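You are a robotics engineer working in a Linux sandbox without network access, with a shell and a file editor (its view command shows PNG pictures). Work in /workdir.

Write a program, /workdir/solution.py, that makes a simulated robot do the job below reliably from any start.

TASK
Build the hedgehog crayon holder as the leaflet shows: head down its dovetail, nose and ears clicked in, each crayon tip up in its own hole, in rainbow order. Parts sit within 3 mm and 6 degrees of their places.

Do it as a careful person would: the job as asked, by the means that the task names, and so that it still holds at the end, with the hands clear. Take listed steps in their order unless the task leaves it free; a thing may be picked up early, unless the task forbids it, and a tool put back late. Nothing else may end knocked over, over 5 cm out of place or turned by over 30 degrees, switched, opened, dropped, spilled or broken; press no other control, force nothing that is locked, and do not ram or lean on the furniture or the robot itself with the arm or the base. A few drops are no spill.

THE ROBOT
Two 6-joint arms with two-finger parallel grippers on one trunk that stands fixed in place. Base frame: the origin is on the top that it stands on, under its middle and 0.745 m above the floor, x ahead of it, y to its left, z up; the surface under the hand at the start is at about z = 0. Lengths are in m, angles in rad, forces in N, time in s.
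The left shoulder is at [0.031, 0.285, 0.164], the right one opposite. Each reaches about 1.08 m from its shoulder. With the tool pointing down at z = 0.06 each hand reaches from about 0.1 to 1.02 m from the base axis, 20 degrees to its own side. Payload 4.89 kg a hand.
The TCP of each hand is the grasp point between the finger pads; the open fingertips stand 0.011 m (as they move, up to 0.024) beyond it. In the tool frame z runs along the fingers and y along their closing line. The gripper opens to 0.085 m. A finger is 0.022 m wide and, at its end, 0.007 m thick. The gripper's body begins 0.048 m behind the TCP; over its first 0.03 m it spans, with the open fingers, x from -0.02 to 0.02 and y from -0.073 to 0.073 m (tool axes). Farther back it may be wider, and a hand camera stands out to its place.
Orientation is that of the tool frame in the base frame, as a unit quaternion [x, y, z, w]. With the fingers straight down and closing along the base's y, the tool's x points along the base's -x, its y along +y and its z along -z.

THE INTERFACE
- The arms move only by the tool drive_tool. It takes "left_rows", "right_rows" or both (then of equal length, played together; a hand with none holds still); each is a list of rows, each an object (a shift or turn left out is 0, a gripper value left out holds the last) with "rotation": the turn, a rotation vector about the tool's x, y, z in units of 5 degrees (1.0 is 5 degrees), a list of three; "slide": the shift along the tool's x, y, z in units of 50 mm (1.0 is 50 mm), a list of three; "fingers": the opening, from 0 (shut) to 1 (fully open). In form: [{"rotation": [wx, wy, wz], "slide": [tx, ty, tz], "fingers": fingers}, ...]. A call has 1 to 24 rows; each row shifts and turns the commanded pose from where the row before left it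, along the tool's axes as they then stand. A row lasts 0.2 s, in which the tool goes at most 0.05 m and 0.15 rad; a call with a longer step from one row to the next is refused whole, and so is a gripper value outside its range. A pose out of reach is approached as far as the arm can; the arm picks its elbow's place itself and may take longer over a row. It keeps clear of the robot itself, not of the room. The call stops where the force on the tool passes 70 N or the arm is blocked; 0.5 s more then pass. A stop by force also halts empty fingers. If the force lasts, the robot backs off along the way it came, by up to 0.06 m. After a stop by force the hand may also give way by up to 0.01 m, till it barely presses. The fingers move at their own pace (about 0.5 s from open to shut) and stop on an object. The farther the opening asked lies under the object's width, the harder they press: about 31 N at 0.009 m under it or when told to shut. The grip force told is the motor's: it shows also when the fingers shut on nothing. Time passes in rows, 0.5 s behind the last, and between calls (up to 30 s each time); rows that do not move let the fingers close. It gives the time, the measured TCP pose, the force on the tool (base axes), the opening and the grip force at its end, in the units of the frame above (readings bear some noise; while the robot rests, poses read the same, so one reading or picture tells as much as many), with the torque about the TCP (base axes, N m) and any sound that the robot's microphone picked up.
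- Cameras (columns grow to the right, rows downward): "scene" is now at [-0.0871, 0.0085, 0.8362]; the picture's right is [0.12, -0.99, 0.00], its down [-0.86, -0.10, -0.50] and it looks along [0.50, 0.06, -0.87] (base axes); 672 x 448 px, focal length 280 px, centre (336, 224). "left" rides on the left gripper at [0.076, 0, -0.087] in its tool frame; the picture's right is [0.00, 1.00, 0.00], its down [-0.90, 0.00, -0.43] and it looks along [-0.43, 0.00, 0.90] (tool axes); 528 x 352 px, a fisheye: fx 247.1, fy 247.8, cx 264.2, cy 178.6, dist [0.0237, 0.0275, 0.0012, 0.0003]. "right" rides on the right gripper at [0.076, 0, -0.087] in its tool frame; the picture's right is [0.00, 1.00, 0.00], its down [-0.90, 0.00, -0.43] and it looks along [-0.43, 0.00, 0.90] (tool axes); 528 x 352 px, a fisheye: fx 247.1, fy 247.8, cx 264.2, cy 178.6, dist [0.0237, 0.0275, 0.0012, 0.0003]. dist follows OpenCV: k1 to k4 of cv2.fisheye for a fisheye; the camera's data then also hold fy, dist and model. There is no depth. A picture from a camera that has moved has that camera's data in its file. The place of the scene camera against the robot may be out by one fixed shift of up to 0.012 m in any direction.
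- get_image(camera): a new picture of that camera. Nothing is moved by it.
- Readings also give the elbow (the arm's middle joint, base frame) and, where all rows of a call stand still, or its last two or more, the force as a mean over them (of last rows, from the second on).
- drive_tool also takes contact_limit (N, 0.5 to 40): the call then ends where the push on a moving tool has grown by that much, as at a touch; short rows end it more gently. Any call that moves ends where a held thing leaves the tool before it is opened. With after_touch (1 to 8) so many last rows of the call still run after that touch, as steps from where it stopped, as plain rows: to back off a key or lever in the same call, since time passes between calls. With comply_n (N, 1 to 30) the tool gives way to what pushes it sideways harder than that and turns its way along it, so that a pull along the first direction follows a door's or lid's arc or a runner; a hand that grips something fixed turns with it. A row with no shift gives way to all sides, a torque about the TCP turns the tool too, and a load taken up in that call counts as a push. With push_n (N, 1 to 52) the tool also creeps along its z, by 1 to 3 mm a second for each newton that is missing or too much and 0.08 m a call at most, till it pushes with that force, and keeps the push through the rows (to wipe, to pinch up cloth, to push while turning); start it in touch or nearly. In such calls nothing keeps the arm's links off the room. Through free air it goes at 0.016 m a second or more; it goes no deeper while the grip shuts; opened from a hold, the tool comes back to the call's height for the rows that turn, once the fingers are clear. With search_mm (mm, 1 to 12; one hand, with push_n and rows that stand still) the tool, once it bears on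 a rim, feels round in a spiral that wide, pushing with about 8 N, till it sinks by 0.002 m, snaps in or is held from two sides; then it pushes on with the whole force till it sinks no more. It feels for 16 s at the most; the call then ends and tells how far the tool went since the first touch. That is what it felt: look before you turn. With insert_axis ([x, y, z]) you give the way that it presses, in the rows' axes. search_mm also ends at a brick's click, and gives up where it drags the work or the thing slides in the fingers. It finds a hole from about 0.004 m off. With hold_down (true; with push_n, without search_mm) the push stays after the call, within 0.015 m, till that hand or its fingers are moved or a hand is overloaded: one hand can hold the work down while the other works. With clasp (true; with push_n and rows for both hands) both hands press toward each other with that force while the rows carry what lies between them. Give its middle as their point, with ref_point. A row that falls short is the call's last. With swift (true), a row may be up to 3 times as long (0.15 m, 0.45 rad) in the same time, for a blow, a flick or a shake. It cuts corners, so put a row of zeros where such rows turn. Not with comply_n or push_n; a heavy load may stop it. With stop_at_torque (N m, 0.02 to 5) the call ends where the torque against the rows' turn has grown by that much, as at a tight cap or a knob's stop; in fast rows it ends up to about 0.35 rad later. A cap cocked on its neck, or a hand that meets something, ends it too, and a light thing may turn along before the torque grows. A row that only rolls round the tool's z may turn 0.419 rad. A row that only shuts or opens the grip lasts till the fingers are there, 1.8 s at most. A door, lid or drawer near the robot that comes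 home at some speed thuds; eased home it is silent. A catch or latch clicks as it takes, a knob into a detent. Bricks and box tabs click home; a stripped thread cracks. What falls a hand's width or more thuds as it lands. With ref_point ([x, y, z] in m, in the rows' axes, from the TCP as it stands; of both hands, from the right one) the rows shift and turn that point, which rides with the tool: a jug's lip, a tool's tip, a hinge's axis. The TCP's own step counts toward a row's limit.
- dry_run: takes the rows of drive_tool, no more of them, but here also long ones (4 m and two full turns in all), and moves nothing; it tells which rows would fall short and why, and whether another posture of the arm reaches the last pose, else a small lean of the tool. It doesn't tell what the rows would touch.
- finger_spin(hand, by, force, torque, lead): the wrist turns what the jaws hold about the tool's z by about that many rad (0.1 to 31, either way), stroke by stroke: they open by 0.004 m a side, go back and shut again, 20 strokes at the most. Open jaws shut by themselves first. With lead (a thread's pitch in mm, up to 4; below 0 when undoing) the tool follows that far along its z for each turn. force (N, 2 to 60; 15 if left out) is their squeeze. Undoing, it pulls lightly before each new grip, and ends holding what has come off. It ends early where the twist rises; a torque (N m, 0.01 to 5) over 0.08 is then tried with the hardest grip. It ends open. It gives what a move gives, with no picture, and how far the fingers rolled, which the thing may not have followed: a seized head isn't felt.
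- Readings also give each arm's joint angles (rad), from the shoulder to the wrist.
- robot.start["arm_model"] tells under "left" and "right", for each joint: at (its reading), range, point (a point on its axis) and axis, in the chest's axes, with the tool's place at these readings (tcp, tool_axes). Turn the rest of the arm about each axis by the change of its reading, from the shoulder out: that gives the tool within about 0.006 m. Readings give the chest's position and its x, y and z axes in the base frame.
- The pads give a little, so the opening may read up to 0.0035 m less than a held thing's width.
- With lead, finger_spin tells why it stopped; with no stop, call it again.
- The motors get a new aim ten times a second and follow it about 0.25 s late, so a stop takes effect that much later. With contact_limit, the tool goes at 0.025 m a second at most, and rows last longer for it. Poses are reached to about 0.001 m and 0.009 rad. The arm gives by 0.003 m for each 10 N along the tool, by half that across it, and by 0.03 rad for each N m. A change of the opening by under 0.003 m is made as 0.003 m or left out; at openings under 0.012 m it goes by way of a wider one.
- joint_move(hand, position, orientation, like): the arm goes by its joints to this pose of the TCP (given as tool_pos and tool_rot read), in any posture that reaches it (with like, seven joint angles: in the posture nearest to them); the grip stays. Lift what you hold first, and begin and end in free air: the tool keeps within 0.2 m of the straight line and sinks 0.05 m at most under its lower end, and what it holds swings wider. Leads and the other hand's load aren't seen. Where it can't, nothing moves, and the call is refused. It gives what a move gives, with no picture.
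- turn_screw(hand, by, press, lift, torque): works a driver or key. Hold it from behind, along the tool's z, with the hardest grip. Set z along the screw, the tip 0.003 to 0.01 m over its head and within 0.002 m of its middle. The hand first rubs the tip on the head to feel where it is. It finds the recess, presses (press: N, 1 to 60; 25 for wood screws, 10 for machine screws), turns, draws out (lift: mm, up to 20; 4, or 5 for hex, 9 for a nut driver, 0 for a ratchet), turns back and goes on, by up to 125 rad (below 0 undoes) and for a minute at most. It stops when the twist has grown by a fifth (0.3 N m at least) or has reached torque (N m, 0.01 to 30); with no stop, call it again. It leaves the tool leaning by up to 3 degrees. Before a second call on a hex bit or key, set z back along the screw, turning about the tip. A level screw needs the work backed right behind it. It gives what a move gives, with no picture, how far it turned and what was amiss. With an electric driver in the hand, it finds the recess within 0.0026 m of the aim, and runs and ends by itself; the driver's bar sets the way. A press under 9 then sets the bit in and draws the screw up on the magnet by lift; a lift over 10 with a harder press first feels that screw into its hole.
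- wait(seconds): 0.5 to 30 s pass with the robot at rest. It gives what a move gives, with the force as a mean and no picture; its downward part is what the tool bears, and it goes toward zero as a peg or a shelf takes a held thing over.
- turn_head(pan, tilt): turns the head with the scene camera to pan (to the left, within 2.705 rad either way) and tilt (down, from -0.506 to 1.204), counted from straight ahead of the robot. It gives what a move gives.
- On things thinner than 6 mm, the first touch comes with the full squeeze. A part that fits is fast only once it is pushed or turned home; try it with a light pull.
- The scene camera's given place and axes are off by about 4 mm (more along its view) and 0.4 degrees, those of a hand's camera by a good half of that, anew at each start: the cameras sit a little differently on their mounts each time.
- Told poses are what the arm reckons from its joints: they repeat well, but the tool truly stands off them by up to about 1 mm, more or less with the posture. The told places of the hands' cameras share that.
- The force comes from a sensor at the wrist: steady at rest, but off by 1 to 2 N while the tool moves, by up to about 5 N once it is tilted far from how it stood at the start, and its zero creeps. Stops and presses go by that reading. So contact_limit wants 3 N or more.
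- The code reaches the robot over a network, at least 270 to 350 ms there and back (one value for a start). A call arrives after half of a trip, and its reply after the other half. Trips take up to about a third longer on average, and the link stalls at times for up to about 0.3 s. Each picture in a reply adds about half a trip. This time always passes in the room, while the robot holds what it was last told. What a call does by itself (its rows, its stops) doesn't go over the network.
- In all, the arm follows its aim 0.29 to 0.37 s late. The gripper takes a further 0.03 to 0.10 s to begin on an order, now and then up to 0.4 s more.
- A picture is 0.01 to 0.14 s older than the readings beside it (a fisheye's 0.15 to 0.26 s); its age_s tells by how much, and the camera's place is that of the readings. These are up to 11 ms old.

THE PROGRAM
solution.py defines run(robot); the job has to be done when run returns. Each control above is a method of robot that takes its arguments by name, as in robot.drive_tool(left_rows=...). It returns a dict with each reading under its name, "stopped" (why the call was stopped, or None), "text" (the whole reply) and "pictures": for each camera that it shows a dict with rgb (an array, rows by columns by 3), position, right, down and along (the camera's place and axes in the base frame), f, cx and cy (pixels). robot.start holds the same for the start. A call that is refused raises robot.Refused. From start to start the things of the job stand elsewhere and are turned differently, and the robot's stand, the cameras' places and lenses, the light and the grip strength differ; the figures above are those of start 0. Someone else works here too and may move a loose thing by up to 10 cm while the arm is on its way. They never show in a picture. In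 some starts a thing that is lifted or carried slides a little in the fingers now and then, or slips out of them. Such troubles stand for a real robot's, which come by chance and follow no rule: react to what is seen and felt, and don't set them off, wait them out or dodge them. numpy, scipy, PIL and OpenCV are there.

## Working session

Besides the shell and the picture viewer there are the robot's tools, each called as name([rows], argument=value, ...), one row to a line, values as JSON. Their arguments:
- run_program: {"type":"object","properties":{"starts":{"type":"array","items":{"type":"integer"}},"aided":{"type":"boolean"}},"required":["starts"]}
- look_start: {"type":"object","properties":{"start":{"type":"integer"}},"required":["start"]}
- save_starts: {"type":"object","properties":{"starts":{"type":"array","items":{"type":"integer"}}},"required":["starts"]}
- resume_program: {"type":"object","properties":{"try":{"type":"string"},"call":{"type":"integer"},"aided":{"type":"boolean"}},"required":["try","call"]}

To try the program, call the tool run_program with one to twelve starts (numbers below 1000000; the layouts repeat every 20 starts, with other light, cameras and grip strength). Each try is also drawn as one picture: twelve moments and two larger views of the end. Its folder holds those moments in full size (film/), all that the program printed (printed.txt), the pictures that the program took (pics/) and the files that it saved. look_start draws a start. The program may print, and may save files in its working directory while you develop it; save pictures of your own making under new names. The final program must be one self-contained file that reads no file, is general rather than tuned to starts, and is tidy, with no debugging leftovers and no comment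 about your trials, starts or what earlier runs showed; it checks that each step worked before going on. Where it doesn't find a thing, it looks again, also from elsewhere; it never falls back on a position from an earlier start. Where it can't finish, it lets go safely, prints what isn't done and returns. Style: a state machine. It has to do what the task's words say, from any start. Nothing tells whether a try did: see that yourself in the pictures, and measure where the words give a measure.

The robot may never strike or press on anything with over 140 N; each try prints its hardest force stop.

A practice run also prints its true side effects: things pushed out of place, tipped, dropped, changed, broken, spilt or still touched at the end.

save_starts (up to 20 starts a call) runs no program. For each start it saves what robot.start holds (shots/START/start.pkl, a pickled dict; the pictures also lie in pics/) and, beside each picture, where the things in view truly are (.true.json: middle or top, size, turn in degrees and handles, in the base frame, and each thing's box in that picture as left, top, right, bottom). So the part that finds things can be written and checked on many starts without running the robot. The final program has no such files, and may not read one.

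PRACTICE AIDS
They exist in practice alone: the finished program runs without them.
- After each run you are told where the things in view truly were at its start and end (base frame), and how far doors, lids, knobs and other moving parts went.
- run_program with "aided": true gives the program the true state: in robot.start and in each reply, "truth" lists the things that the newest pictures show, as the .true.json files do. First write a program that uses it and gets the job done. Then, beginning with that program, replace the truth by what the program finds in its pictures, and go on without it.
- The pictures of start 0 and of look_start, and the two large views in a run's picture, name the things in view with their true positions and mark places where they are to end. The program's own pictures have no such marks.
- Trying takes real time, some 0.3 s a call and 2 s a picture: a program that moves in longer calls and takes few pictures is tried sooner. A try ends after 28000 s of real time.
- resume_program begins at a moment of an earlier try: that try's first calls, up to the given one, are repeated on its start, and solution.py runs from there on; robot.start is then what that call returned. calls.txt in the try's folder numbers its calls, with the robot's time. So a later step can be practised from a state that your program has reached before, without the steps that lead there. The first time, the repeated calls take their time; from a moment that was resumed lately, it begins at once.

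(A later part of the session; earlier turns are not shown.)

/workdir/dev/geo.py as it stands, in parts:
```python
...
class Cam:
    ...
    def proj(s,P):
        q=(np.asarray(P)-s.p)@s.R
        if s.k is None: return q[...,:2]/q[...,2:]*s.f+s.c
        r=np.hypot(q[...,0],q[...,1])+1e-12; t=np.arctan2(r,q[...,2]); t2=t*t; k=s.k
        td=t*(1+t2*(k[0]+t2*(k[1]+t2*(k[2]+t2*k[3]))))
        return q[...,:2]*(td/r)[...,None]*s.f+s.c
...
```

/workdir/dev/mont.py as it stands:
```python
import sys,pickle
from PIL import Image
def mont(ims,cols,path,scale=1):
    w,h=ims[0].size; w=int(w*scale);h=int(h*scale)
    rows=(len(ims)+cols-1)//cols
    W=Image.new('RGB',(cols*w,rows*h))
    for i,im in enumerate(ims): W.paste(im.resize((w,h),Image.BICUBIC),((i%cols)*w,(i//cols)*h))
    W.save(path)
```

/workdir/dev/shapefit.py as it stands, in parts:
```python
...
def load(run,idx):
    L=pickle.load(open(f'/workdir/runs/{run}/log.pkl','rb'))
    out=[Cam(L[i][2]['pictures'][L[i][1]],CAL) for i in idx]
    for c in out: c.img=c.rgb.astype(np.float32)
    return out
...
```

View /workdir/v/a.png

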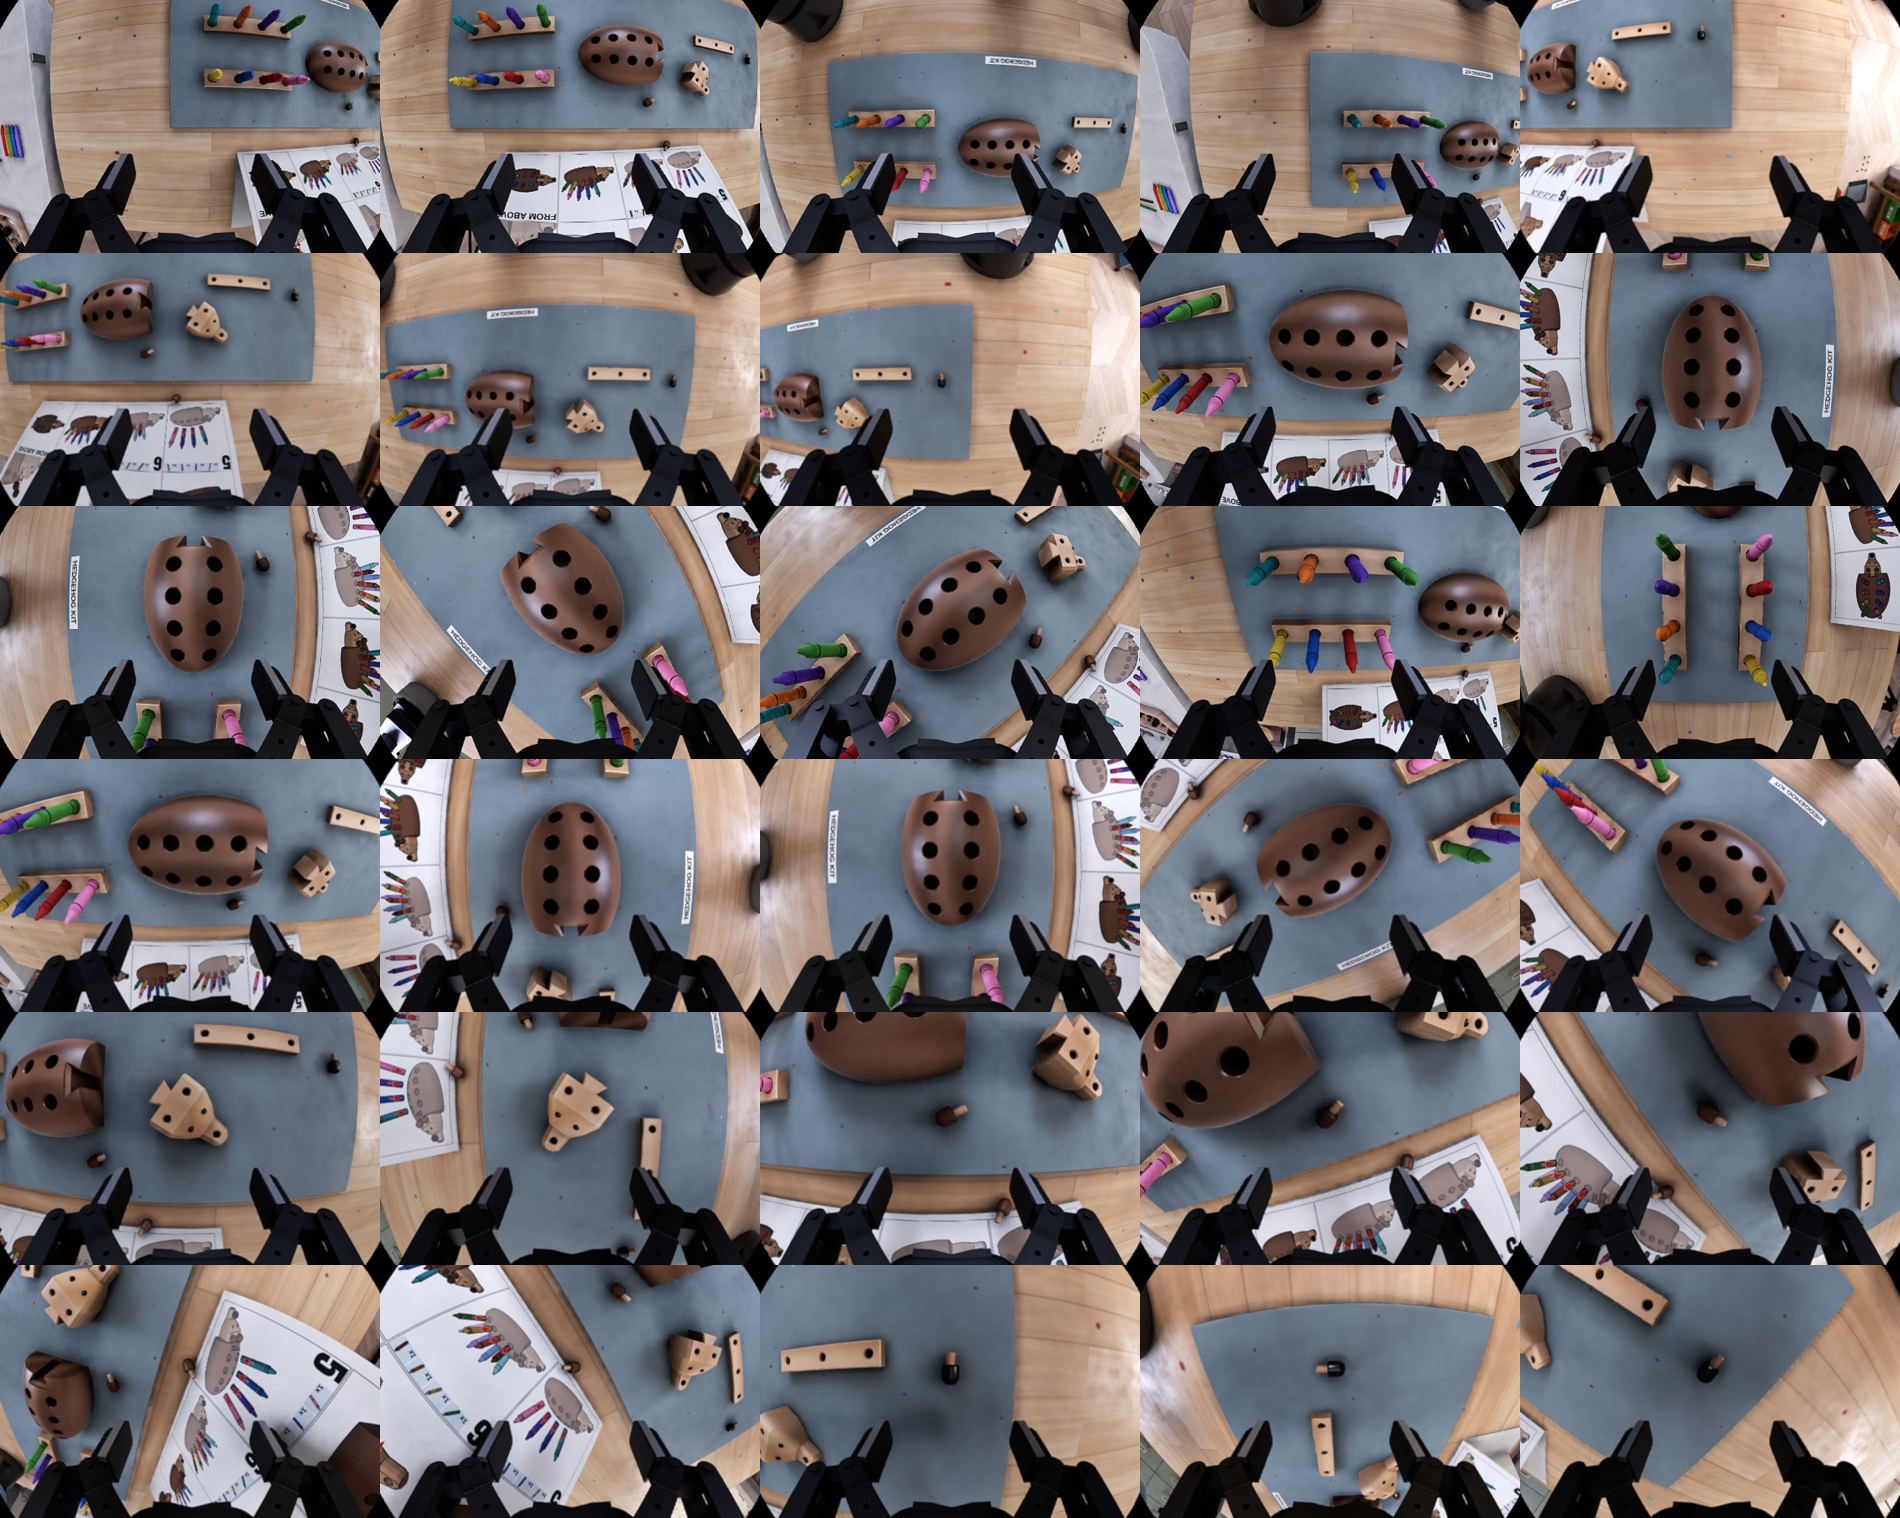

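```bash
cd /workdir; python3 - <<'EOF'
import sys,pickle;sys.path.insert(0,'dev')
from mont import *
from geo import Cam
import numpy as np
L=pickle.load(open('runs/013_start9/log.pkl','rb'))
ims=[]
for i in (5,20,21,22,23,24,25,26):
    c=Cam(L[i]['pic']); u=c.proj(np.array([.535,.082,.011])).round().astype(int)
    ims.append(Image.fromarray((255*(c.rgb/255)**.7).astype(np.uint8)).crop((u[0]-30,u[1]-30,u[0]+30,u[1]+30)))
mont(ims,4,'v/a.png',6)
EOF
```

```text
(no output)
```

View /workdir/v/a.png

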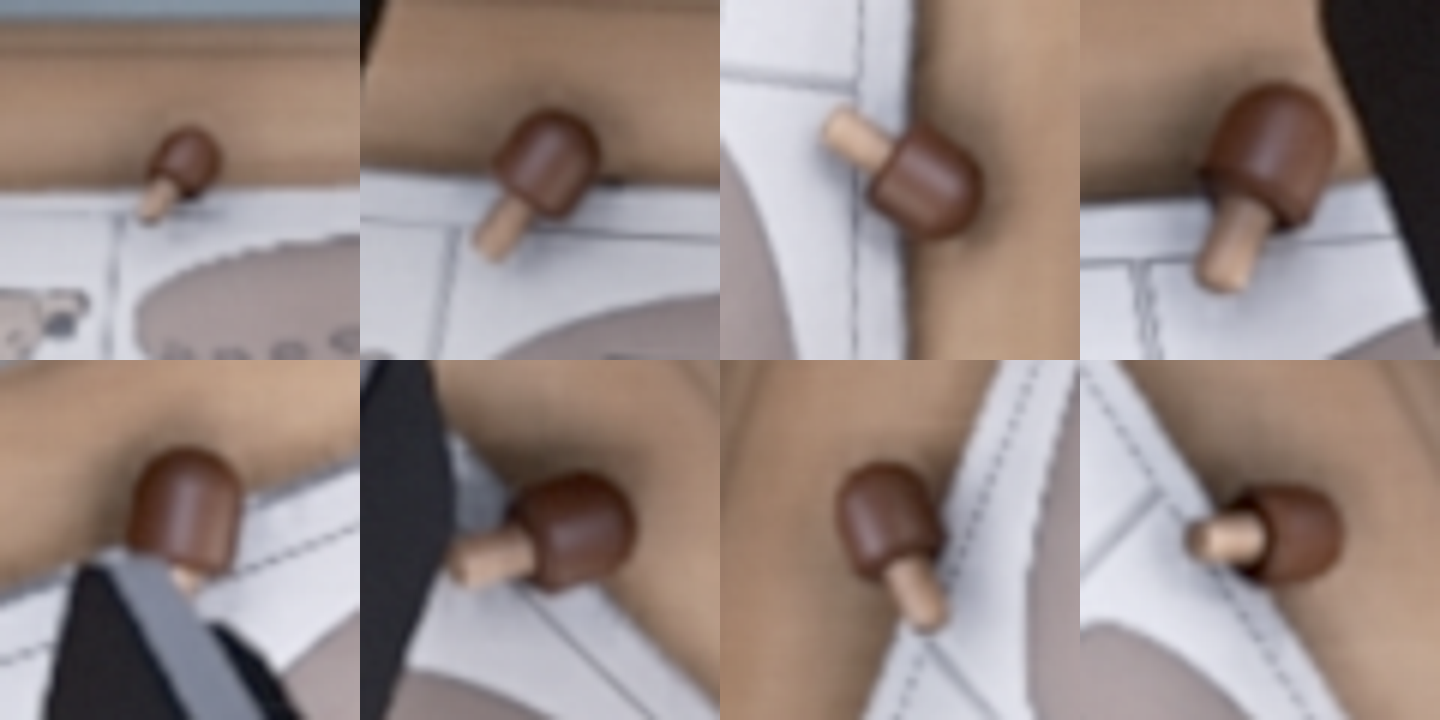

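run_program(starts=[0,3,6,8,11,14,16,17,18], aided=true)

```text
start 0: the program ran to its end; ended at 235 s after 84 calls; force stops 0; side effects: none; picture: runs/014_start0/film.png
truly, at the start (base frame, m): hedgehog head middle [0.389, 0.122, 0.029], turned 57.0 degrees; red jumbo crayon middle [0.41, -0.202, 0.053], turned -90.0 degrees; orange jumbo crayon middle [0.31, -0.248, 0.053], turned -90.0 degrees; yellow jumbo crayon middle [0.41, -0.294, 0.053], turned -90.0 degrees; green jumbo crayon middle [0.31, -0.156, 0.053], turned -90.0 degrees; teal jumbo crayon middle [0.31, -0.294, 0.053], turned -90.0 degrees; blue jumbo crayon middle [0.41, -0.248, 0.053], turned -90.0 degrees; purple jumbo crayon middle [0.31, -0.202, 0.053], turned -90.0 degrees; pink jumbo crayon middle [0.41, -0.156, 0.053], turned -90.0 degrees; hedgehog nose middle [0.305, 0.341, 0.016], turned 93.0 degrees; hedgehog ear middle [0.313, 0.114, 0.016], turned 139.0 degrees; hedgehog ear middle [0.48, 0.18, 0.016], turned -58.0 degrees; hedgehog leaflet middle [0.638, 0.0, 0.133], turned -89.0 degrees; hedgehog body middle [0.365, -0.029, 0.038], turned -90.0 degrees
truly, at the end (base frame, m): hedgehog head middle [0.389, 0.122, 0.029], turned 57.0 degrees; red jumbo crayon middle [0.41, -0.202, 0.053], turned -90.0 degrees; orange jumbo crayon middle [0.31, -0.248, 0.053], turned -90.0 degrees; yellow jumbo crayon middle [0.41, -0.294, 0.053], turned -90.0 degrees; green jumbo crayon middle [0.31, -0.156, 0.053], turned -90.0 degrees; teal jumbo crayon middle [0.31, -0.294, 0.053], turned -90.0 degrees; blue jumbo crayon middle [0.41, -0.248, 0.053], turned -90.0 degrees; purple jumbo crayon middle [0.31, -0.202, 0.053], turned -90.0 degrees; pink jumbo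 crayon middle [0.41, -0.156, 0.053], turned -90.0 degrees; hedgehog nose middle [0.305, 0.341, 0.016], turned 93.0 degrees; hedgehog ear middle [0.313, 0.114, 0.016], turned 139.0 degrees; hedgehog ear middle [0.48, 0.18, 0.016], turned -58.0 degrees

start 3: the program ran to its end; ended at 249 s after 84 calls; force stops 0; side effects: none; picture: runs/014_start3/film.png
truly, at the start (base frame, m): hedgehog head middle [0.397, 0.249, 0.029], turned 168.0 degrees; red jumbo crayon middle [0.36, -0.152, 0.053], turned -90.0 degrees; orange jumbo crayon middle [0.26, -0.198, 0.053], turned -90.0 degrees; yellow jumbo crayon middle [0.36, -0.244, 0.053], turned -90.0 degrees; green jumbo crayon middle [0.26, -0.106, 0.053], turned -90.0 degrees; teal jumbo crayon middle [0.26, -0.244, 0.053], turned -90.0 degrees; blue jumbo crayon middle [0.36, -0.198, 0.053], turned -90.0 degrees; purple jumbo crayon middle [0.26, -0.152, 0.053], turned -90.0 degrees; pink jumbo crayon middle [0.36, -0.106, 0.053], turned -90.0 degrees; hedgehog nose middle [0.308, 0.28, 0.016], turned 13.0 degrees; hedgehog ear middle [0.359, 0.154, 0.016], turned 160.0 degrees; hedgehog ear middle [0.313, 0.231, 0.016], turned 33.0 degrees; hedgehog leaflet middle [0.594, -0.028, 0.133], turned -89.0 degrees
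truly, at the end (base frame, m): hedgehog head middle [0.397, 0.249, 0.029], turned 168.0 degrees; red jumbo crayon middle [0.36, -0.152, 0.053], turned -90.0 degrees; orange jumbo crayon middle [0.26, -0.198, 0.053], turned -90.0 degrees; yellow jumbo crayon middle [0.36, -0.244, 0.053], turned -90.0 degrees; green jumbo crayon middle [0.26, -0.106, 0.053], turned -90.0 degrees; teal jumbo crayon middle [0.26, -0.244, 0.053], turned -90.0 degrees; blue jumbo crayon middle [0.36, -0.198, 0.053], turned -90.0 degrees; purple jumbo crayon middle [0.26, -0.152, 0.053], turned -90.0 degrees; pink jumbo crayon middle [0.36, -0.106, 0.053], turned -90.0 degrees; hedgehog nose middle [0.308, 0.28, 0.016], turned 13.0 degrees; hedgehog ear middle [0.359, 0.154, 0.016], turned 160.0 degrees; hedgehog ear middle [0.313, 0.231, 0.016], turned 33.0 degrees

start 6: the program ran to its end; ended at 231 s after 82 calls; force stops 0; side effects: none; picture: runs/014_start6/film.png
truly, at the start (base frame, m): hedgehog head middle [0.419, 0.191, 0.029], turned 92.0 degrees; red jumbo crayon middle [0.41, -0.202, 0.053], turned -90.0 degrees; orange jumbo crayon middle [0.31, -0.248, 0.053], turned -90.0 degrees; yellow jumbo crayon middle [0.41, -0.294, 0.053], turned -90.0 degrees; green jumbo crayon middle [0.31, -0.156, 0.053], turned -90.0 degrees; teal jumbo crayon middle [0.31, -0.294, 0.053], turned -90.0 degrees; blue jumbo crayon middle [0.41, -0.248, 0.053], turned -90.0 degrees; purple jumbo crayon middle [0.31, -0.202, 0.053], turned -90.0 degrees; pink jumbo crayon middle [0.41, -0.156, 0.053], turned -90.0 degrees; hedgehog nose middle [0.399, 0.272, 0.016], turned 148.0 degrees; hedgehog ear middle [0.409, 0.065, 0.016], turned 124.0 degrees; hedgehog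 ear middle [0.478, -0.001, 0.016], turned -54.0 degrees; hedgehog leaflet middle [0.645, 0.087, 0.133], turned -89.0 degrees; hedgehog body middle [0.365, -0.029, 0.038], turned -90.0 degrees; hedgehog kit board middle [0.345, 0.0, 0.013], turned -90.0 degrees
truly, at the end (base frame, m): hedgehog head middle [0.419, 0.191, 0.029], turned 92.0 degrees; red jumbo crayon middle [0.41, -0.202, 0.053], turned -90.0 degrees; orange jumbo crayon middle [0.31, -0.248, 0.053], turned -90.0 degrees; yellow jumbo crayon middle [0.41, -0.294, 0.053], turned -90.0 degrees; green jumbo crayon middle [0.31, -0.156, 0.053], turned -90.0 degrees; teal jumbo crayon middle [0.31, -0.294, 0.053], turned -90.0 degrees; blue jumbo crayon middle [0.41, -0.248, 0.053], turned -90.0 degrees; purple jumbo crayon middle [0.31, -0.202, 0.053], turned -90.0 degrees; pink jumbo crayon middle [0.41, -0.156, 0.053], turned -90.0 degrees; hedgehog nose middle [0.399, 0.272, 0.016], turned 148.0 degrees; hedgehog ear middle [0.478, -0.001, 0.016], turned -54.0 degrees

start 8: the program ran to its end; ended at 250 s after 85 calls; force stops 0; side effects: none; picture: runs/014_start8/film.png
truly, at the start (base frame, m): hedgehog head middle [0.332, 0.25, 0.029], turned 69.0 degrees; red jumbo crayon middle [0.36, -0.102, 0.053], turned -90.0 degrees; orange jumbo crayon middle [0.26, -0.148, 0.053], turned -90.0 degrees; yellow jumbo crayon middle [0.36, -0.194, 0.053], turned -90.0 degrees; green jumbo crayon middle [0.26, -0.056, 0.053], turned -90.0 degrees; teal jumbo crayon middle [0.26, -0.194, 0.053], turned -90.0 degrees; blue jumbo crayon middle [0.36, -0.148, 0.053], turned -90.0 degrees; purple jumbo crayon middle [0.26, -0.102, 0.053], turned -90.0 degrees; pink jumbo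 crayon middle [0.36, -0.056, 0.053], turned -90.0 degrees; hedgehog nose middle [0.316, 0.335, 0.016], turned -138.0 degrees; hedgehog ear middle [0.398, 0.163, 0.016], turned 52.0 degrees; hedgehog ear middle [0.448, 0.144, 0.016], turned 166.0 degrees; hedgehog leaflet middle [0.592, 0.065, 0.133], turned -91.0 degrees; hedgehog body middle [0.315, 0.072, 0.038], turned -90.0 degrees
truly, at the end (base frame, m): hedgehog head middle [0.332, 0.25, 0.029], turned 69.0 degrees; red jumbo crayon middle [0.36, -0.102, 0.053], turned -90.0 degrees; orange jumbo crayon middle [0.26, -0.148, 0.053], turned -90.0 degrees; yellow jumbo crayon middle [0.36, -0.194, 0.053], turned -90.0 degrees; green jumbo crayon middle [0.26, -0.056, 0.053], turned -90.0 degrees; teal jumbo crayon middle [0.26, -0.194, 0.053], turned -90.0 degrees; blue jumbo crayon middle [0.36, -0.148, 0.053], turned -90.0 degrees; purple jumbo crayon middle [0.26, -0.102, 0.053], turned -90.0 degrees; pink jumbo crayon middle [0.36, -0.056, 0.053], turned -90.0 degrees; hedgehog nose middle [0.316, 0.335, 0.016], turned -138.0 degrees; hedgehog ear middle [0.398, 0.163, 0.016], turned 52.0 degrees; hedgehog ear middle [0.448, 0.144, 0.016], turned 166.0 degrees

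start 11: the program ran to its end; ended at 252 s after 83 calls; force stops 0; side effects: none; picture: runs/014_start11/film.png
truly, at the start (base frame, m): hedgehog head middle [0.346, 0.26, 0.029], turned 155.0 degrees; red jumbo crayon middle [0.36, -0.152, 0.053], turned -90.0 degrees; orange jumbo crayon middle [0.26, -0.198, 0.053], turned -90.0 degrees; yellow jumbo crayon middle [0.36, -0.244, 0.053], turned -90.0 degrees; green jumbo crayon middle [0.26, -0.106, 0.053], turned -90.0 degrees; teal jumbo crayon middle [0.26, -0.244, 0.053], turned -90.0 degrees; blue jumbo crayon middle [0.36, -0.198, 0.053], turned -90.0 degrees; purple jumbo crayon middle [0.26, -0.152, 0.053], turned -90.0 degrees; pink jumbo crayon middle [0.36, -0.106, 0.053], turned -90.0 degrees; hedgehog nose middle [0.255, 0.119, 0.016], turned 155.0 degrees; hedgehog ear middle [0.33, 0.13, 0.016], turned -11.0 degrees; hedgehog ear middle [0.369, 0.186, 0.016], turned -23.0 degrees; hedgehog leaflet middle [0.585, 0.072, 0.133], turned -88.0 degrees
truly, at the end (base frame, m): hedgehog head middle [0.346, 0.26, 0.029], turned 155.0 degrees; red jumbo crayon middle [0.36, -0.152, 0.053], turned -90.0 degrees; orange jumbo crayon middle [0.26, -0.198, 0.053], turned -90.0 degrees; yellow jumbo crayon middle [0.36, -0.244, 0.053], turned -90.0 degrees; green jumbo crayon middle [0.26, -0.106, 0.053], turned -90.0 degrees; teal jumbo crayon middle [0.26, -0.244, 0.053], turned -90.0 degrees; blue jumbo crayon middle [0.36, -0.198, 0.053], turned -90.0 degrees; purple jumbo crayon middle [0.26, -0.152, 0.053], turned -90.0 degrees; pink jumbo crayon middle [0.36, -0.106, 0.053], turned -90.0 degrees; hedgehog nose middle [0.255, 0.119, 0.016], turned 155.0 degrees;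 hedgehog ear middle [0.33, 0.13, 0.016], turned -11.0 degrees; hedgehog ear middle [0.369, 0.186, 0.016], turned -23.0 degrees

start 14: the program ran to its end; ended at 232 s after 81 calls; force stops 0; side effects: none; picture: runs/014_start14/film.png
truly, at the start (base frame, m): hedgehog head middle [0.419, -0.043, 0.029], turned 84.0 degrees; red jumbo crayon middle [0.36, -0.152, 0.053], turned -90.0 degrees; orange jumbo crayon middle [0.26, -0.198, 0.053], turned -90.0 degrees; yellow jumbo crayon middle [0.36, -0.244, 0.053], turned -90.0 degrees; green jumbo crayon middle [0.26, -0.106, 0.053], turned -90.0 degrees; teal jumbo crayon middle [0.26, -0.244, 0.053], turned -90.0 degrees; blue jumbo crayon middle [0.36, -0.198, 0.053], turned -90.0 degrees; purple jumbo crayon middle [0.26, -0.152, 0.053], turned -90.0 degrees; pink jumbo crayon middle [0.36, -0.106, 0.053], turned -90.0 degrees; hedgehog nose middle [0.256, 0.326, 0.016], turned -75.0 degrees; hedgehog ear middle [0.403, 0.227, 0.016], turned 67.0 degrees; hedgehog ear middle [0.427, 0.14, 0.016], turned 86.0 degrees; hedgehog leaflet middle [0.591, 0.114, 0.133], turned -89.0 degrees; hedgehog body middle [0.315, 0.021, 0.038], turned -90.0 degrees; hedgehog kit board middle [0.295, 0.05, 0.013], turned -90.0 degrees
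truly, at the end (base frame, m): hedgehog head middle [0.419, -0.043, 0.029], turned 84.0 degrees; red jumbo crayon middle [0.36, -0.152, 0.053], turned -90.0 degrees; orange jumbo crayon middle [0.26, -0.198, 0.053], turned -90.0 degrees; yellow jumbo crayon middle [0.36, -0.244, 0.053], turned -90.0 degrees; green jumbo crayon middle [0.26, -0.106, 0.053], turned -90.0 degrees; teal jumbo crayon middle [0.26, -0.244, 0.053], turned -90.0 degrees; blue jumbo crayon middle [0.36, -0.198, 0.053], turned -90.0 degrees; purple jumbo crayon middle [0.26, -0.152, 0.053], turned -90.0 degrees; pink jumbo crayon middle [0.36, -0.106, 0.053], turned -90.0 degrees; hedgehog nose middle [0.256, 0.326, 0.016], turned -75.0 degrees; hedgehog ear middle [0.358, 0.263, 0.017], turned 23.0 degrees; hedgehog ear middle [0.427, 0.14, 0.016], turned 86.0 degrees
no look ('peg', 'hedgehog nose', [0.256, 0.326, 0.016])
no look ('peg', 'hedgehog nose', [0.256, 0.326, 0.016])

start 16: the program ran to its end; ended at 248 s after 84 calls; force stops 0; side effects: none; picture: runs/014_start16/film.png
truly, at the start (base frame, m): hedgehog head middle [0.435, -0.03, 0.029], turned 92.0 degrees; red jumbo crayon middle [0.36, -0.152, 0.053], turned -90.0 degrees; orange jumbo crayon middle [0.26, -0.198, 0.053], turned -90.0 degrees; yellow jumbo crayon middle [0.36, -0.244, 0.053], turned -90.0 degrees; green jumbo crayon middle [0.26, -0.106, 0.053], turned -90.0 degrees; teal jumbo crayon middle [0.26, -0.244, 0.053], turned -90.0 degrees; blue jumbo crayon middle [0.36, -0.198, 0.053], turned -90.0 degrees; purple jumbo crayon middle [0.26, -0.152, 0.053], turned -90.0 degrees; pink jumbo crayon middle [0.36, -0.106, 0.053], turned -90.0 degrees; hedgehog nose middle [0.441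, 0.292, 0.016], turned -176.0 degrees; hedgehog ear middle [0.352, 0.199, 0.016], turned -175.0 degrees; hedgehog ear middle [0.327, 0.136, 0.016], turned 91.0 degrees; hedgehog leaflet middle [0.586, 0.081, 0.133], turned -91.0 degrees; hedgehog body middle [0.315, 0.021, 0.038], turned -90.0 degrees
truly, at the end (base frame, m): hedgehog head middle [0.435, -0.03, 0.029], turned 92.0 degrees; red jumbo crayon middle [0.36, -0.152, 0.053], turned -90.0 degrees; orange jumbo crayon middle [0.26, -0.198, 0.053], turned -90.0 degrees; yellow jumbo crayon middle [0.36, -0.244, 0.053], turned -90.0 degrees; green jumbo crayon middle [0.26, -0.106, 0.053], turned -90.0 degrees; teal jumbo crayon middle [0.26, -0.244, 0.053], turned -90.0 degrees; blue jumbo crayon middle [0.36, -0.198, 0.053], turned -90.0 degrees; purple jumbo crayon middle [0.26, -0.152, 0.053], turned -90.0 degrees; pink jumbo crayon middle [0.36, -0.106, 0.053], turned -90.0 degrees; hedgehog nose middle [0.441, 0.292, 0.016], turned -176.0 degrees; hedgehog ear middle [0.352, 0.199, 0.016], turned -175.0 degrees; hedgehog ear middle [0.327, 0.136, 0.016], turned 91.0 degrees

start 17: the program ran to its end; ended at 217 s after 78 calls; force stops 0; side effects: none; picture: runs/014_start17/film.png
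truly, at the start (base frame, m): hedgehog head middle [0.374, 0.177, 0.029], turned 75.0 degrees; red jumbo crayon middle [0.41, -0.202, 0.053], turned -90.0 degrees; orange jumbo crayon middle [0.31, -0.248, 0.053], turned -90.0 degrees; yellow jumbo crayon middle [0.41, -0.294, 0.053], turned -90.0 degrees; green jumbo crayon middle [0.31, -0.156, 0.053], turned -90.0 degrees; teal jumbo crayon middle [0.31, -0.294, 0.053], turned -90.0 degrees; blue jumbo crayon middle [0.41, -0.248, 0.053], turned -90.0 degrees; purple jumbo crayon middle [0.31, -0.202, 0.053], turned -90.0 degrees; pink jumbo crayon middle [0.41, -0.156, 0.053], turned -90.0 degrees; hedgehog nose middle [0.381, 0.328, 0.016], turned -89.0 degrees; hedgehog ear middle [0.468, 0.113, 0.016], turned 120.0 degrees; hedgehog ear middle [0.523, 0.159, 0.007], turned -24.0 degrees; hedgehog leaflet middle [0.637, -0.011, 0.133], turned -89.0 degrees; hedgehog body middle [0.365, -0.029, 0.038], turned -90.0 degrees; hedgehog kit board middle [0.345, 0.0, 0.013], turned -90.0 degrees
truly, at the end (base frame, m): hedgehog head middle [0.374, 0.177, 0.029], turned 75.0 degrees; red jumbo crayon middle [0.41, -0.202, 0.053], turned -90.0 degrees; orange jumbo crayon middle [0.31, -0.248, 0.053], turned -90.0 degrees; yellow jumbo crayon middle [0.41, -0.294, 0.053], turned -90.0 degrees; green jumbo crayon middle [0.31, -0.156, 0.053], turned -90.0 degrees; teal jumbo crayon middle [0.31, -0.294, 0.053], turned -90.0 degrees; blue jumbo crayon middle [0.41, -0.248, 0.053], turned -90.0 degrees; purple jumbo crayon middle [0.31, -0.202, 0.053], turned -90.0 degrees; pink jumbo crayon middle [0.41, -0.156, 0.053], turned -90.0 degrees; hedgehog nose middle [0.381, 0.328, 0.016], turned -89.0 degrees;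 hedgehog ear middle [0.468, 0.113, 0.016], turned 120.0 degrees; hedgehog ear middle [0.523, 0.159, 0.007], turned -24.0 degrees
no look ('peg', 'hedgehog ear', [0.523, 0.159, 0.007])

start 18: the program ran to its end; ended at 251 s after 86 calls; force stops 0; side effects: none; picture: runs/014_start18/film.png
truly, at the start (base frame, m): hedgehog head middle [0.423, 0.134, 0.029], turned 76.0 degrees; red jumbo crayon middle [0.36, -0.152, 0.053], turned -90.0 degrees; orange jumbo crayon middle [0.26, -0.198, 0.053], turned -90.0 degrees; yellow jumbo crayon middle [0.36, -0.244, 0.053], turned -90.0 degrees; green jumbo crayon middle [0.26, -0.106, 0.053], turned -90.0 degrees; teal jumbo crayon middle [0.26, -0.244, 0.053], turned -90.0 degrees; blue jumbo crayon middle [0.36, -0.198, 0.053], turned -90.0 degrees; purple jumbo crayon middle [0.26, -0.152, 0.053], turned -90.0 degrees; pink jumbo crayon middle [0.36, -0.106, 0.053], turned -90.0 degrees; hedgehog nose middle [0.4, 0.339, 0.016], turned 158.0 degrees; hedgehog ear middle [0.27, -0.075, 0.016], turned 60.0 degrees; hedgehog ear middle [0.439, -0.081, 0.016], turned -180.0 degrees; hedgehog leaflet middle [0.588, 0.078, 0.133], turned -91.0 degrees; hedgehog body middle [0.315, 0.021, 0.038], turned -90.0 degrees; hedgehog kit board middle [0.295, 0.05, 0.013], turned -90.0 degrees
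truly, at the end (base frame, m): hedgehog head middle [0.423, 0.134, 0.029], turned 76.0 degrees; red jumbo crayon middle [0.36, -0.152, 0.053], turned -90.0 degrees; orange jumbo crayon middle [0.26, -0.198, 0.053], turned -90.0 degrees; yellow jumbo crayon middle [0.36, -0.244, 0.053], turned -90.0 degrees; green jumbo crayon middle [0.26, -0.106, 0.053], turned -90.0 degrees; teal jumbo crayon middle [0.26, -0.244, 0.053], turned -90.0 degrees; blue jumbo crayon middle [0.36, -0.198, 0.053], turned -90.0 degrees; purple jumbo crayon middle [0.26, -0.152, 0.053], turned -90.0 degrees; pink jumbo crayon middle [0.36, -0.106, 0.053], turned -90.0 degrees; hedgehog nose middle [0.4, 0.339, 0.016], turned 158.0 degrees; hedgehog ear middle [0.27, -0.075, 0.016], turned 60.0 degrees; hedgehog ear middle [0.439, -0.081, 0.016], turned -180.0 degrees
```

```bash
cd /workdir && ls && ls src dev runs && cat src/10_math.py src/15_kit.py
```

```text
dev
pics
runs
shots
solution.py
src
start0
tab.py
v
dev:
ba1.pkl
ba1.py
base.py
collect.py
e1.py
e2.py
e3.py
e4.py
e5.py
e6.py
e7.py
e8.py
e9.py
geo.py
leaf.py
m2.py
mont.py
sf2.py
sh.py
shapefit.py
show.py
start0.py
t1.py
vis0.py

runs:
002_start1
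003_start0
004_start0
005_start0
006_start0
007_start0
008_start0
009_start0
010_start0
011_start0
012_start0
013_start19
013_start9
014_start0
014_start11
014_start14
014_start16
014_start17
014_start18
014_start3
014_start6
014_start8

src:
10_math.py
15_kit.py
20_view.py
40_arm.py
"""Builds the hedgehog crayon holder: head, nose, ears, then the crayons.

The parts are found with the hand cameras by fitting models of their shapes to
the pictures. Every grasp is planned against these models, and every step is
checked by touch and by sight before the state machine goes on.
"""
import itertools
import math

import cv2
import numpy as np
from scipy.optimize import least_squares, linear_sum_assignment
from scipy.spatial import ConvexHull, cKDTree
from scipy.spatial.transform import Rotation

MM = 1e-3
DEG = math.pi / 180
UP = np.array([0.0, 0.0, 1.0])


# ---------------------------------------------------------------- poses (4 x 4)

def unit(v):
    v = np.asarray(v, float)
    return v / np.maximum(np.linalg.norm(v, axis=-1, keepdims=True), 1e-12)


def frame(rotation=None, position=(0, 0, 0)):
    pose = np.eye(4)
    pose[:3, :3] = np.eye(3) if rotation is None else rotation
    pose[:3, 3] = position
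    return pose


def shift(x=0.0, y=0.0, z=0.0):
    return frame(None, (x, y, z))


def turn(x=0.0, y=0.0, z=0.0):
    """The pose that turns by the rotation vector (x, y, z)."""
    return frame(cv2.Rodrigues(np.array([x, y, z], float))[0])


def inverse(pose):
    return frame(pose[:3, :3].T, -pose[:3, :3].T @ pose[:3, 3])


def carry(pose, points):
    return np.asarray(points) @ pose[:3, :3].T + pose[:3, 3]


def rotation_vector(pose):
    return Rotation.from_matrix(pose[:3, :3]).as_rotvec()


def swing(axis):
    """The shortest rotation vector that takes the vertical to this axis."""
    across = np.cross(UP, axis)
    return unit(across) * math.atan2(np.linalg.norm(across), axis[2])


def heading(vector):
    return math.atan2(vector[1], vector[0])


def gap(a, b):
    return float(np.linalg.norm(a[:3, 3] - b[:3, 3]))


def angle(a, b):
    return math.acos(np.clip(unit(a) @ unit(b), -1, 1))


# ---------------------------------------------------------------- the kit's shapes

class Shape:
    """Convex lumps and dark spots (x, y, z, normal, radius), given in millimetres.

    A spot with a zero normal is a ball.
    """

    def __init__(self, lumps, spots=(), spacing=3.0):
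        self.lumps = [np.asarray(lump, float) * MM for lump in lumps]
        self.spots = [(np.array(s[:3]) * MM, unit(s[3:6]), s[6] * MM) for s in spots]
        self.skin = np.concatenate([surface(lump, spacing * MM) for lump in self.lumps])


def surface(corners, spacing):
    """Points about this far apart all over a convex lump."""
    points = [corners]
    for a, b, c in corners[ConvexHull(corners).simplices]:
        n = math.ceil(np.linalg.norm([b - a, c - a, c - b], axis=1).max() / spacing * 1.5)
        u, v = np.mgrid[:n + 1, :n + 1].reshape(2, -1, 1) / n
        points.append((a + u * (b - a) + v * (c - a))[(u + v)[:, 0] < 1.001])
    points = np.concatenate(points)
    return points[np.unique(np.round(points / spacing), axis=0, return_index=True)[1]]


def block(x, y, z):
    return np.array(list(itertools.product(x, y, z)), float)


def lathe(*profile):
    """A body of revolution about z from (height, radius) pairs."""
    around = np.arange(32) * math.pi / 16
    return [(r * math.cos(a), r * math.sin(a), z) for z, r in profile for a in around]


def mirrored(points):
    return [(x, side * y, z) for x, y, z in points for side in (1, -1)]


def dome():
    """The hedgehog's body: an ellipsoid, cut flat underneath and in front."""
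    points = []
    for t in np.linspace(math.acos(51.5 / 90), math.pi - 0.02, 36):
        s = math.sin(t)
        low = -math.asin(min(1.0, 10 / (48 * s)))
        points += [(90 * math.cos(t) - 51.5, 56 * s * math.cos(u), 10 + 48 * s * math.sin(u))
                   for u in np.linspace(low, math.pi - low, 36)]
    return points


# Body and head share one frame: on the board, under the mouth of the dovetail,
# x towards the snout and y to the hedgehog's left.
# Crayon holes from head to tail: x, y and z of the rim, and the lean towards the tail.
CRAYON_HOLES = [(-30.4, 18.65, 53.0, -9.0), (-60.4, 18.7, 54.2, 1.3),
                (-89.4, 17.7, 50.2, 12.0), (-116.3, 15.7, 39.9, 23.8)]
HOLE_SPLAY = 14 * DEG
HOLE_DEPTH = 22 * MM
# The leaflet's order: colour, side of the hedgehog, hole.
CRAYON_PLAN = [("pink", -1, 3), ("purple", -1, 2), ("blue", -1, 1), ("teal", -1, 0),
               ("green", 1, 3), ("yellow", 1, 2), ("orange", 1, 1), ("red", 1, 0)]
PEG_HOLES = {"nose": (56.5, 0.0, 16.1), "right ear": (11.1, -13.65, 40.0),
             "left ear": (11.1, 13.65, 40.0)}
STEM_LENGTH = 10.5 * MM
KNOB_LENGTH = 15.5 * MM
KNOB_RADIUS = 7.2 * MM
CRAYON_LENGTH = 88 * MM
CRAYON_RADIUS = 7 * MM
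BOARD_TOP = 9 * MM
BOARD_HALF = np.array([155, 370]) * MM
RACK_TOP = 16 * MM
RACK_HOLES = [(x * MM, y * MM) for x in (65, -35) for y in (-156, -202, -248, -294)]
LEAFLET_SLOPE = 55 * DEG

BODY = Shape([dome()], [
    (x, side * y, z, (x + 51.5) / 90 ** 2, side * y / 56 ** 2, (z - 10) / 48 ** 2, 7.6)
    for _, side, hole in CRAYON_PLAN for x, y, z, _ in [CRAYON_HOLES[hole]]], spacing=4)
HEAD = Shape(
    [mirrored([(x, y, z) for x in (0.2, 21.8) for y, z in ((25, 0), (27, 5), (27, 35), (23, 40))]
              + [(44, 12, 0), (44, 14, 5), (44, 14, 17), (44, 4, 23.5)]),
     mirrored([(x, y, z) for x in (39, 60) for y, z in ((9.5, 0), (11.4, 4), (11.4, 11), (7.5, 16))]
              + [(66.5, 5, 0), (66.5, 7, 4), (66.5, 7, 9), (66.5, 3, 13.5)]),
     mirrored([(x, y, z) for x, y in ((0.2, 6.9), (-9.9, 11)) for z in (9.5, 40)])],
    [(*hole, 0, 0, 1, 3.5) for hole in PEG_HOLES.values()]
    + [(32.5, side * 9.55, 32.7, 0, 0, 0, 2.6) for side in (1, -1)])
# A peg's frame is at its shoulder with z towards the knob; a crayon's at its foot.
PEG = Shape([lathe((0, 6.7), (0.6, 7.2), (9.5, 7.2), (12, 6.5), (14, 4.8), (15.2, 2.6), (15.5, 0.5)),
             lathe((-10.5, 2.6), (-9.8, 3.3), (0, 3.3))], spacing=2)
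CRAYON = Shape([lathe((0, 6.5), (0.6, 7), (73, 7)), lathe((73, 5.8), (88, 1.8))])
RACKS = Shape([block((x - 13, x + 13), (-310, -140), (0, 16)) for x in (65, -35)]
              + [block((-40, -20), (141, 259), (0, 12))])
LEAFLET = Shape([[(x, y, z) for y in (-550, 550)
                  for x, z in ((0, 0), (20, 0), (265 / math.tan(LEAFLET_SLOPE), 265))]], spacing=10)
```

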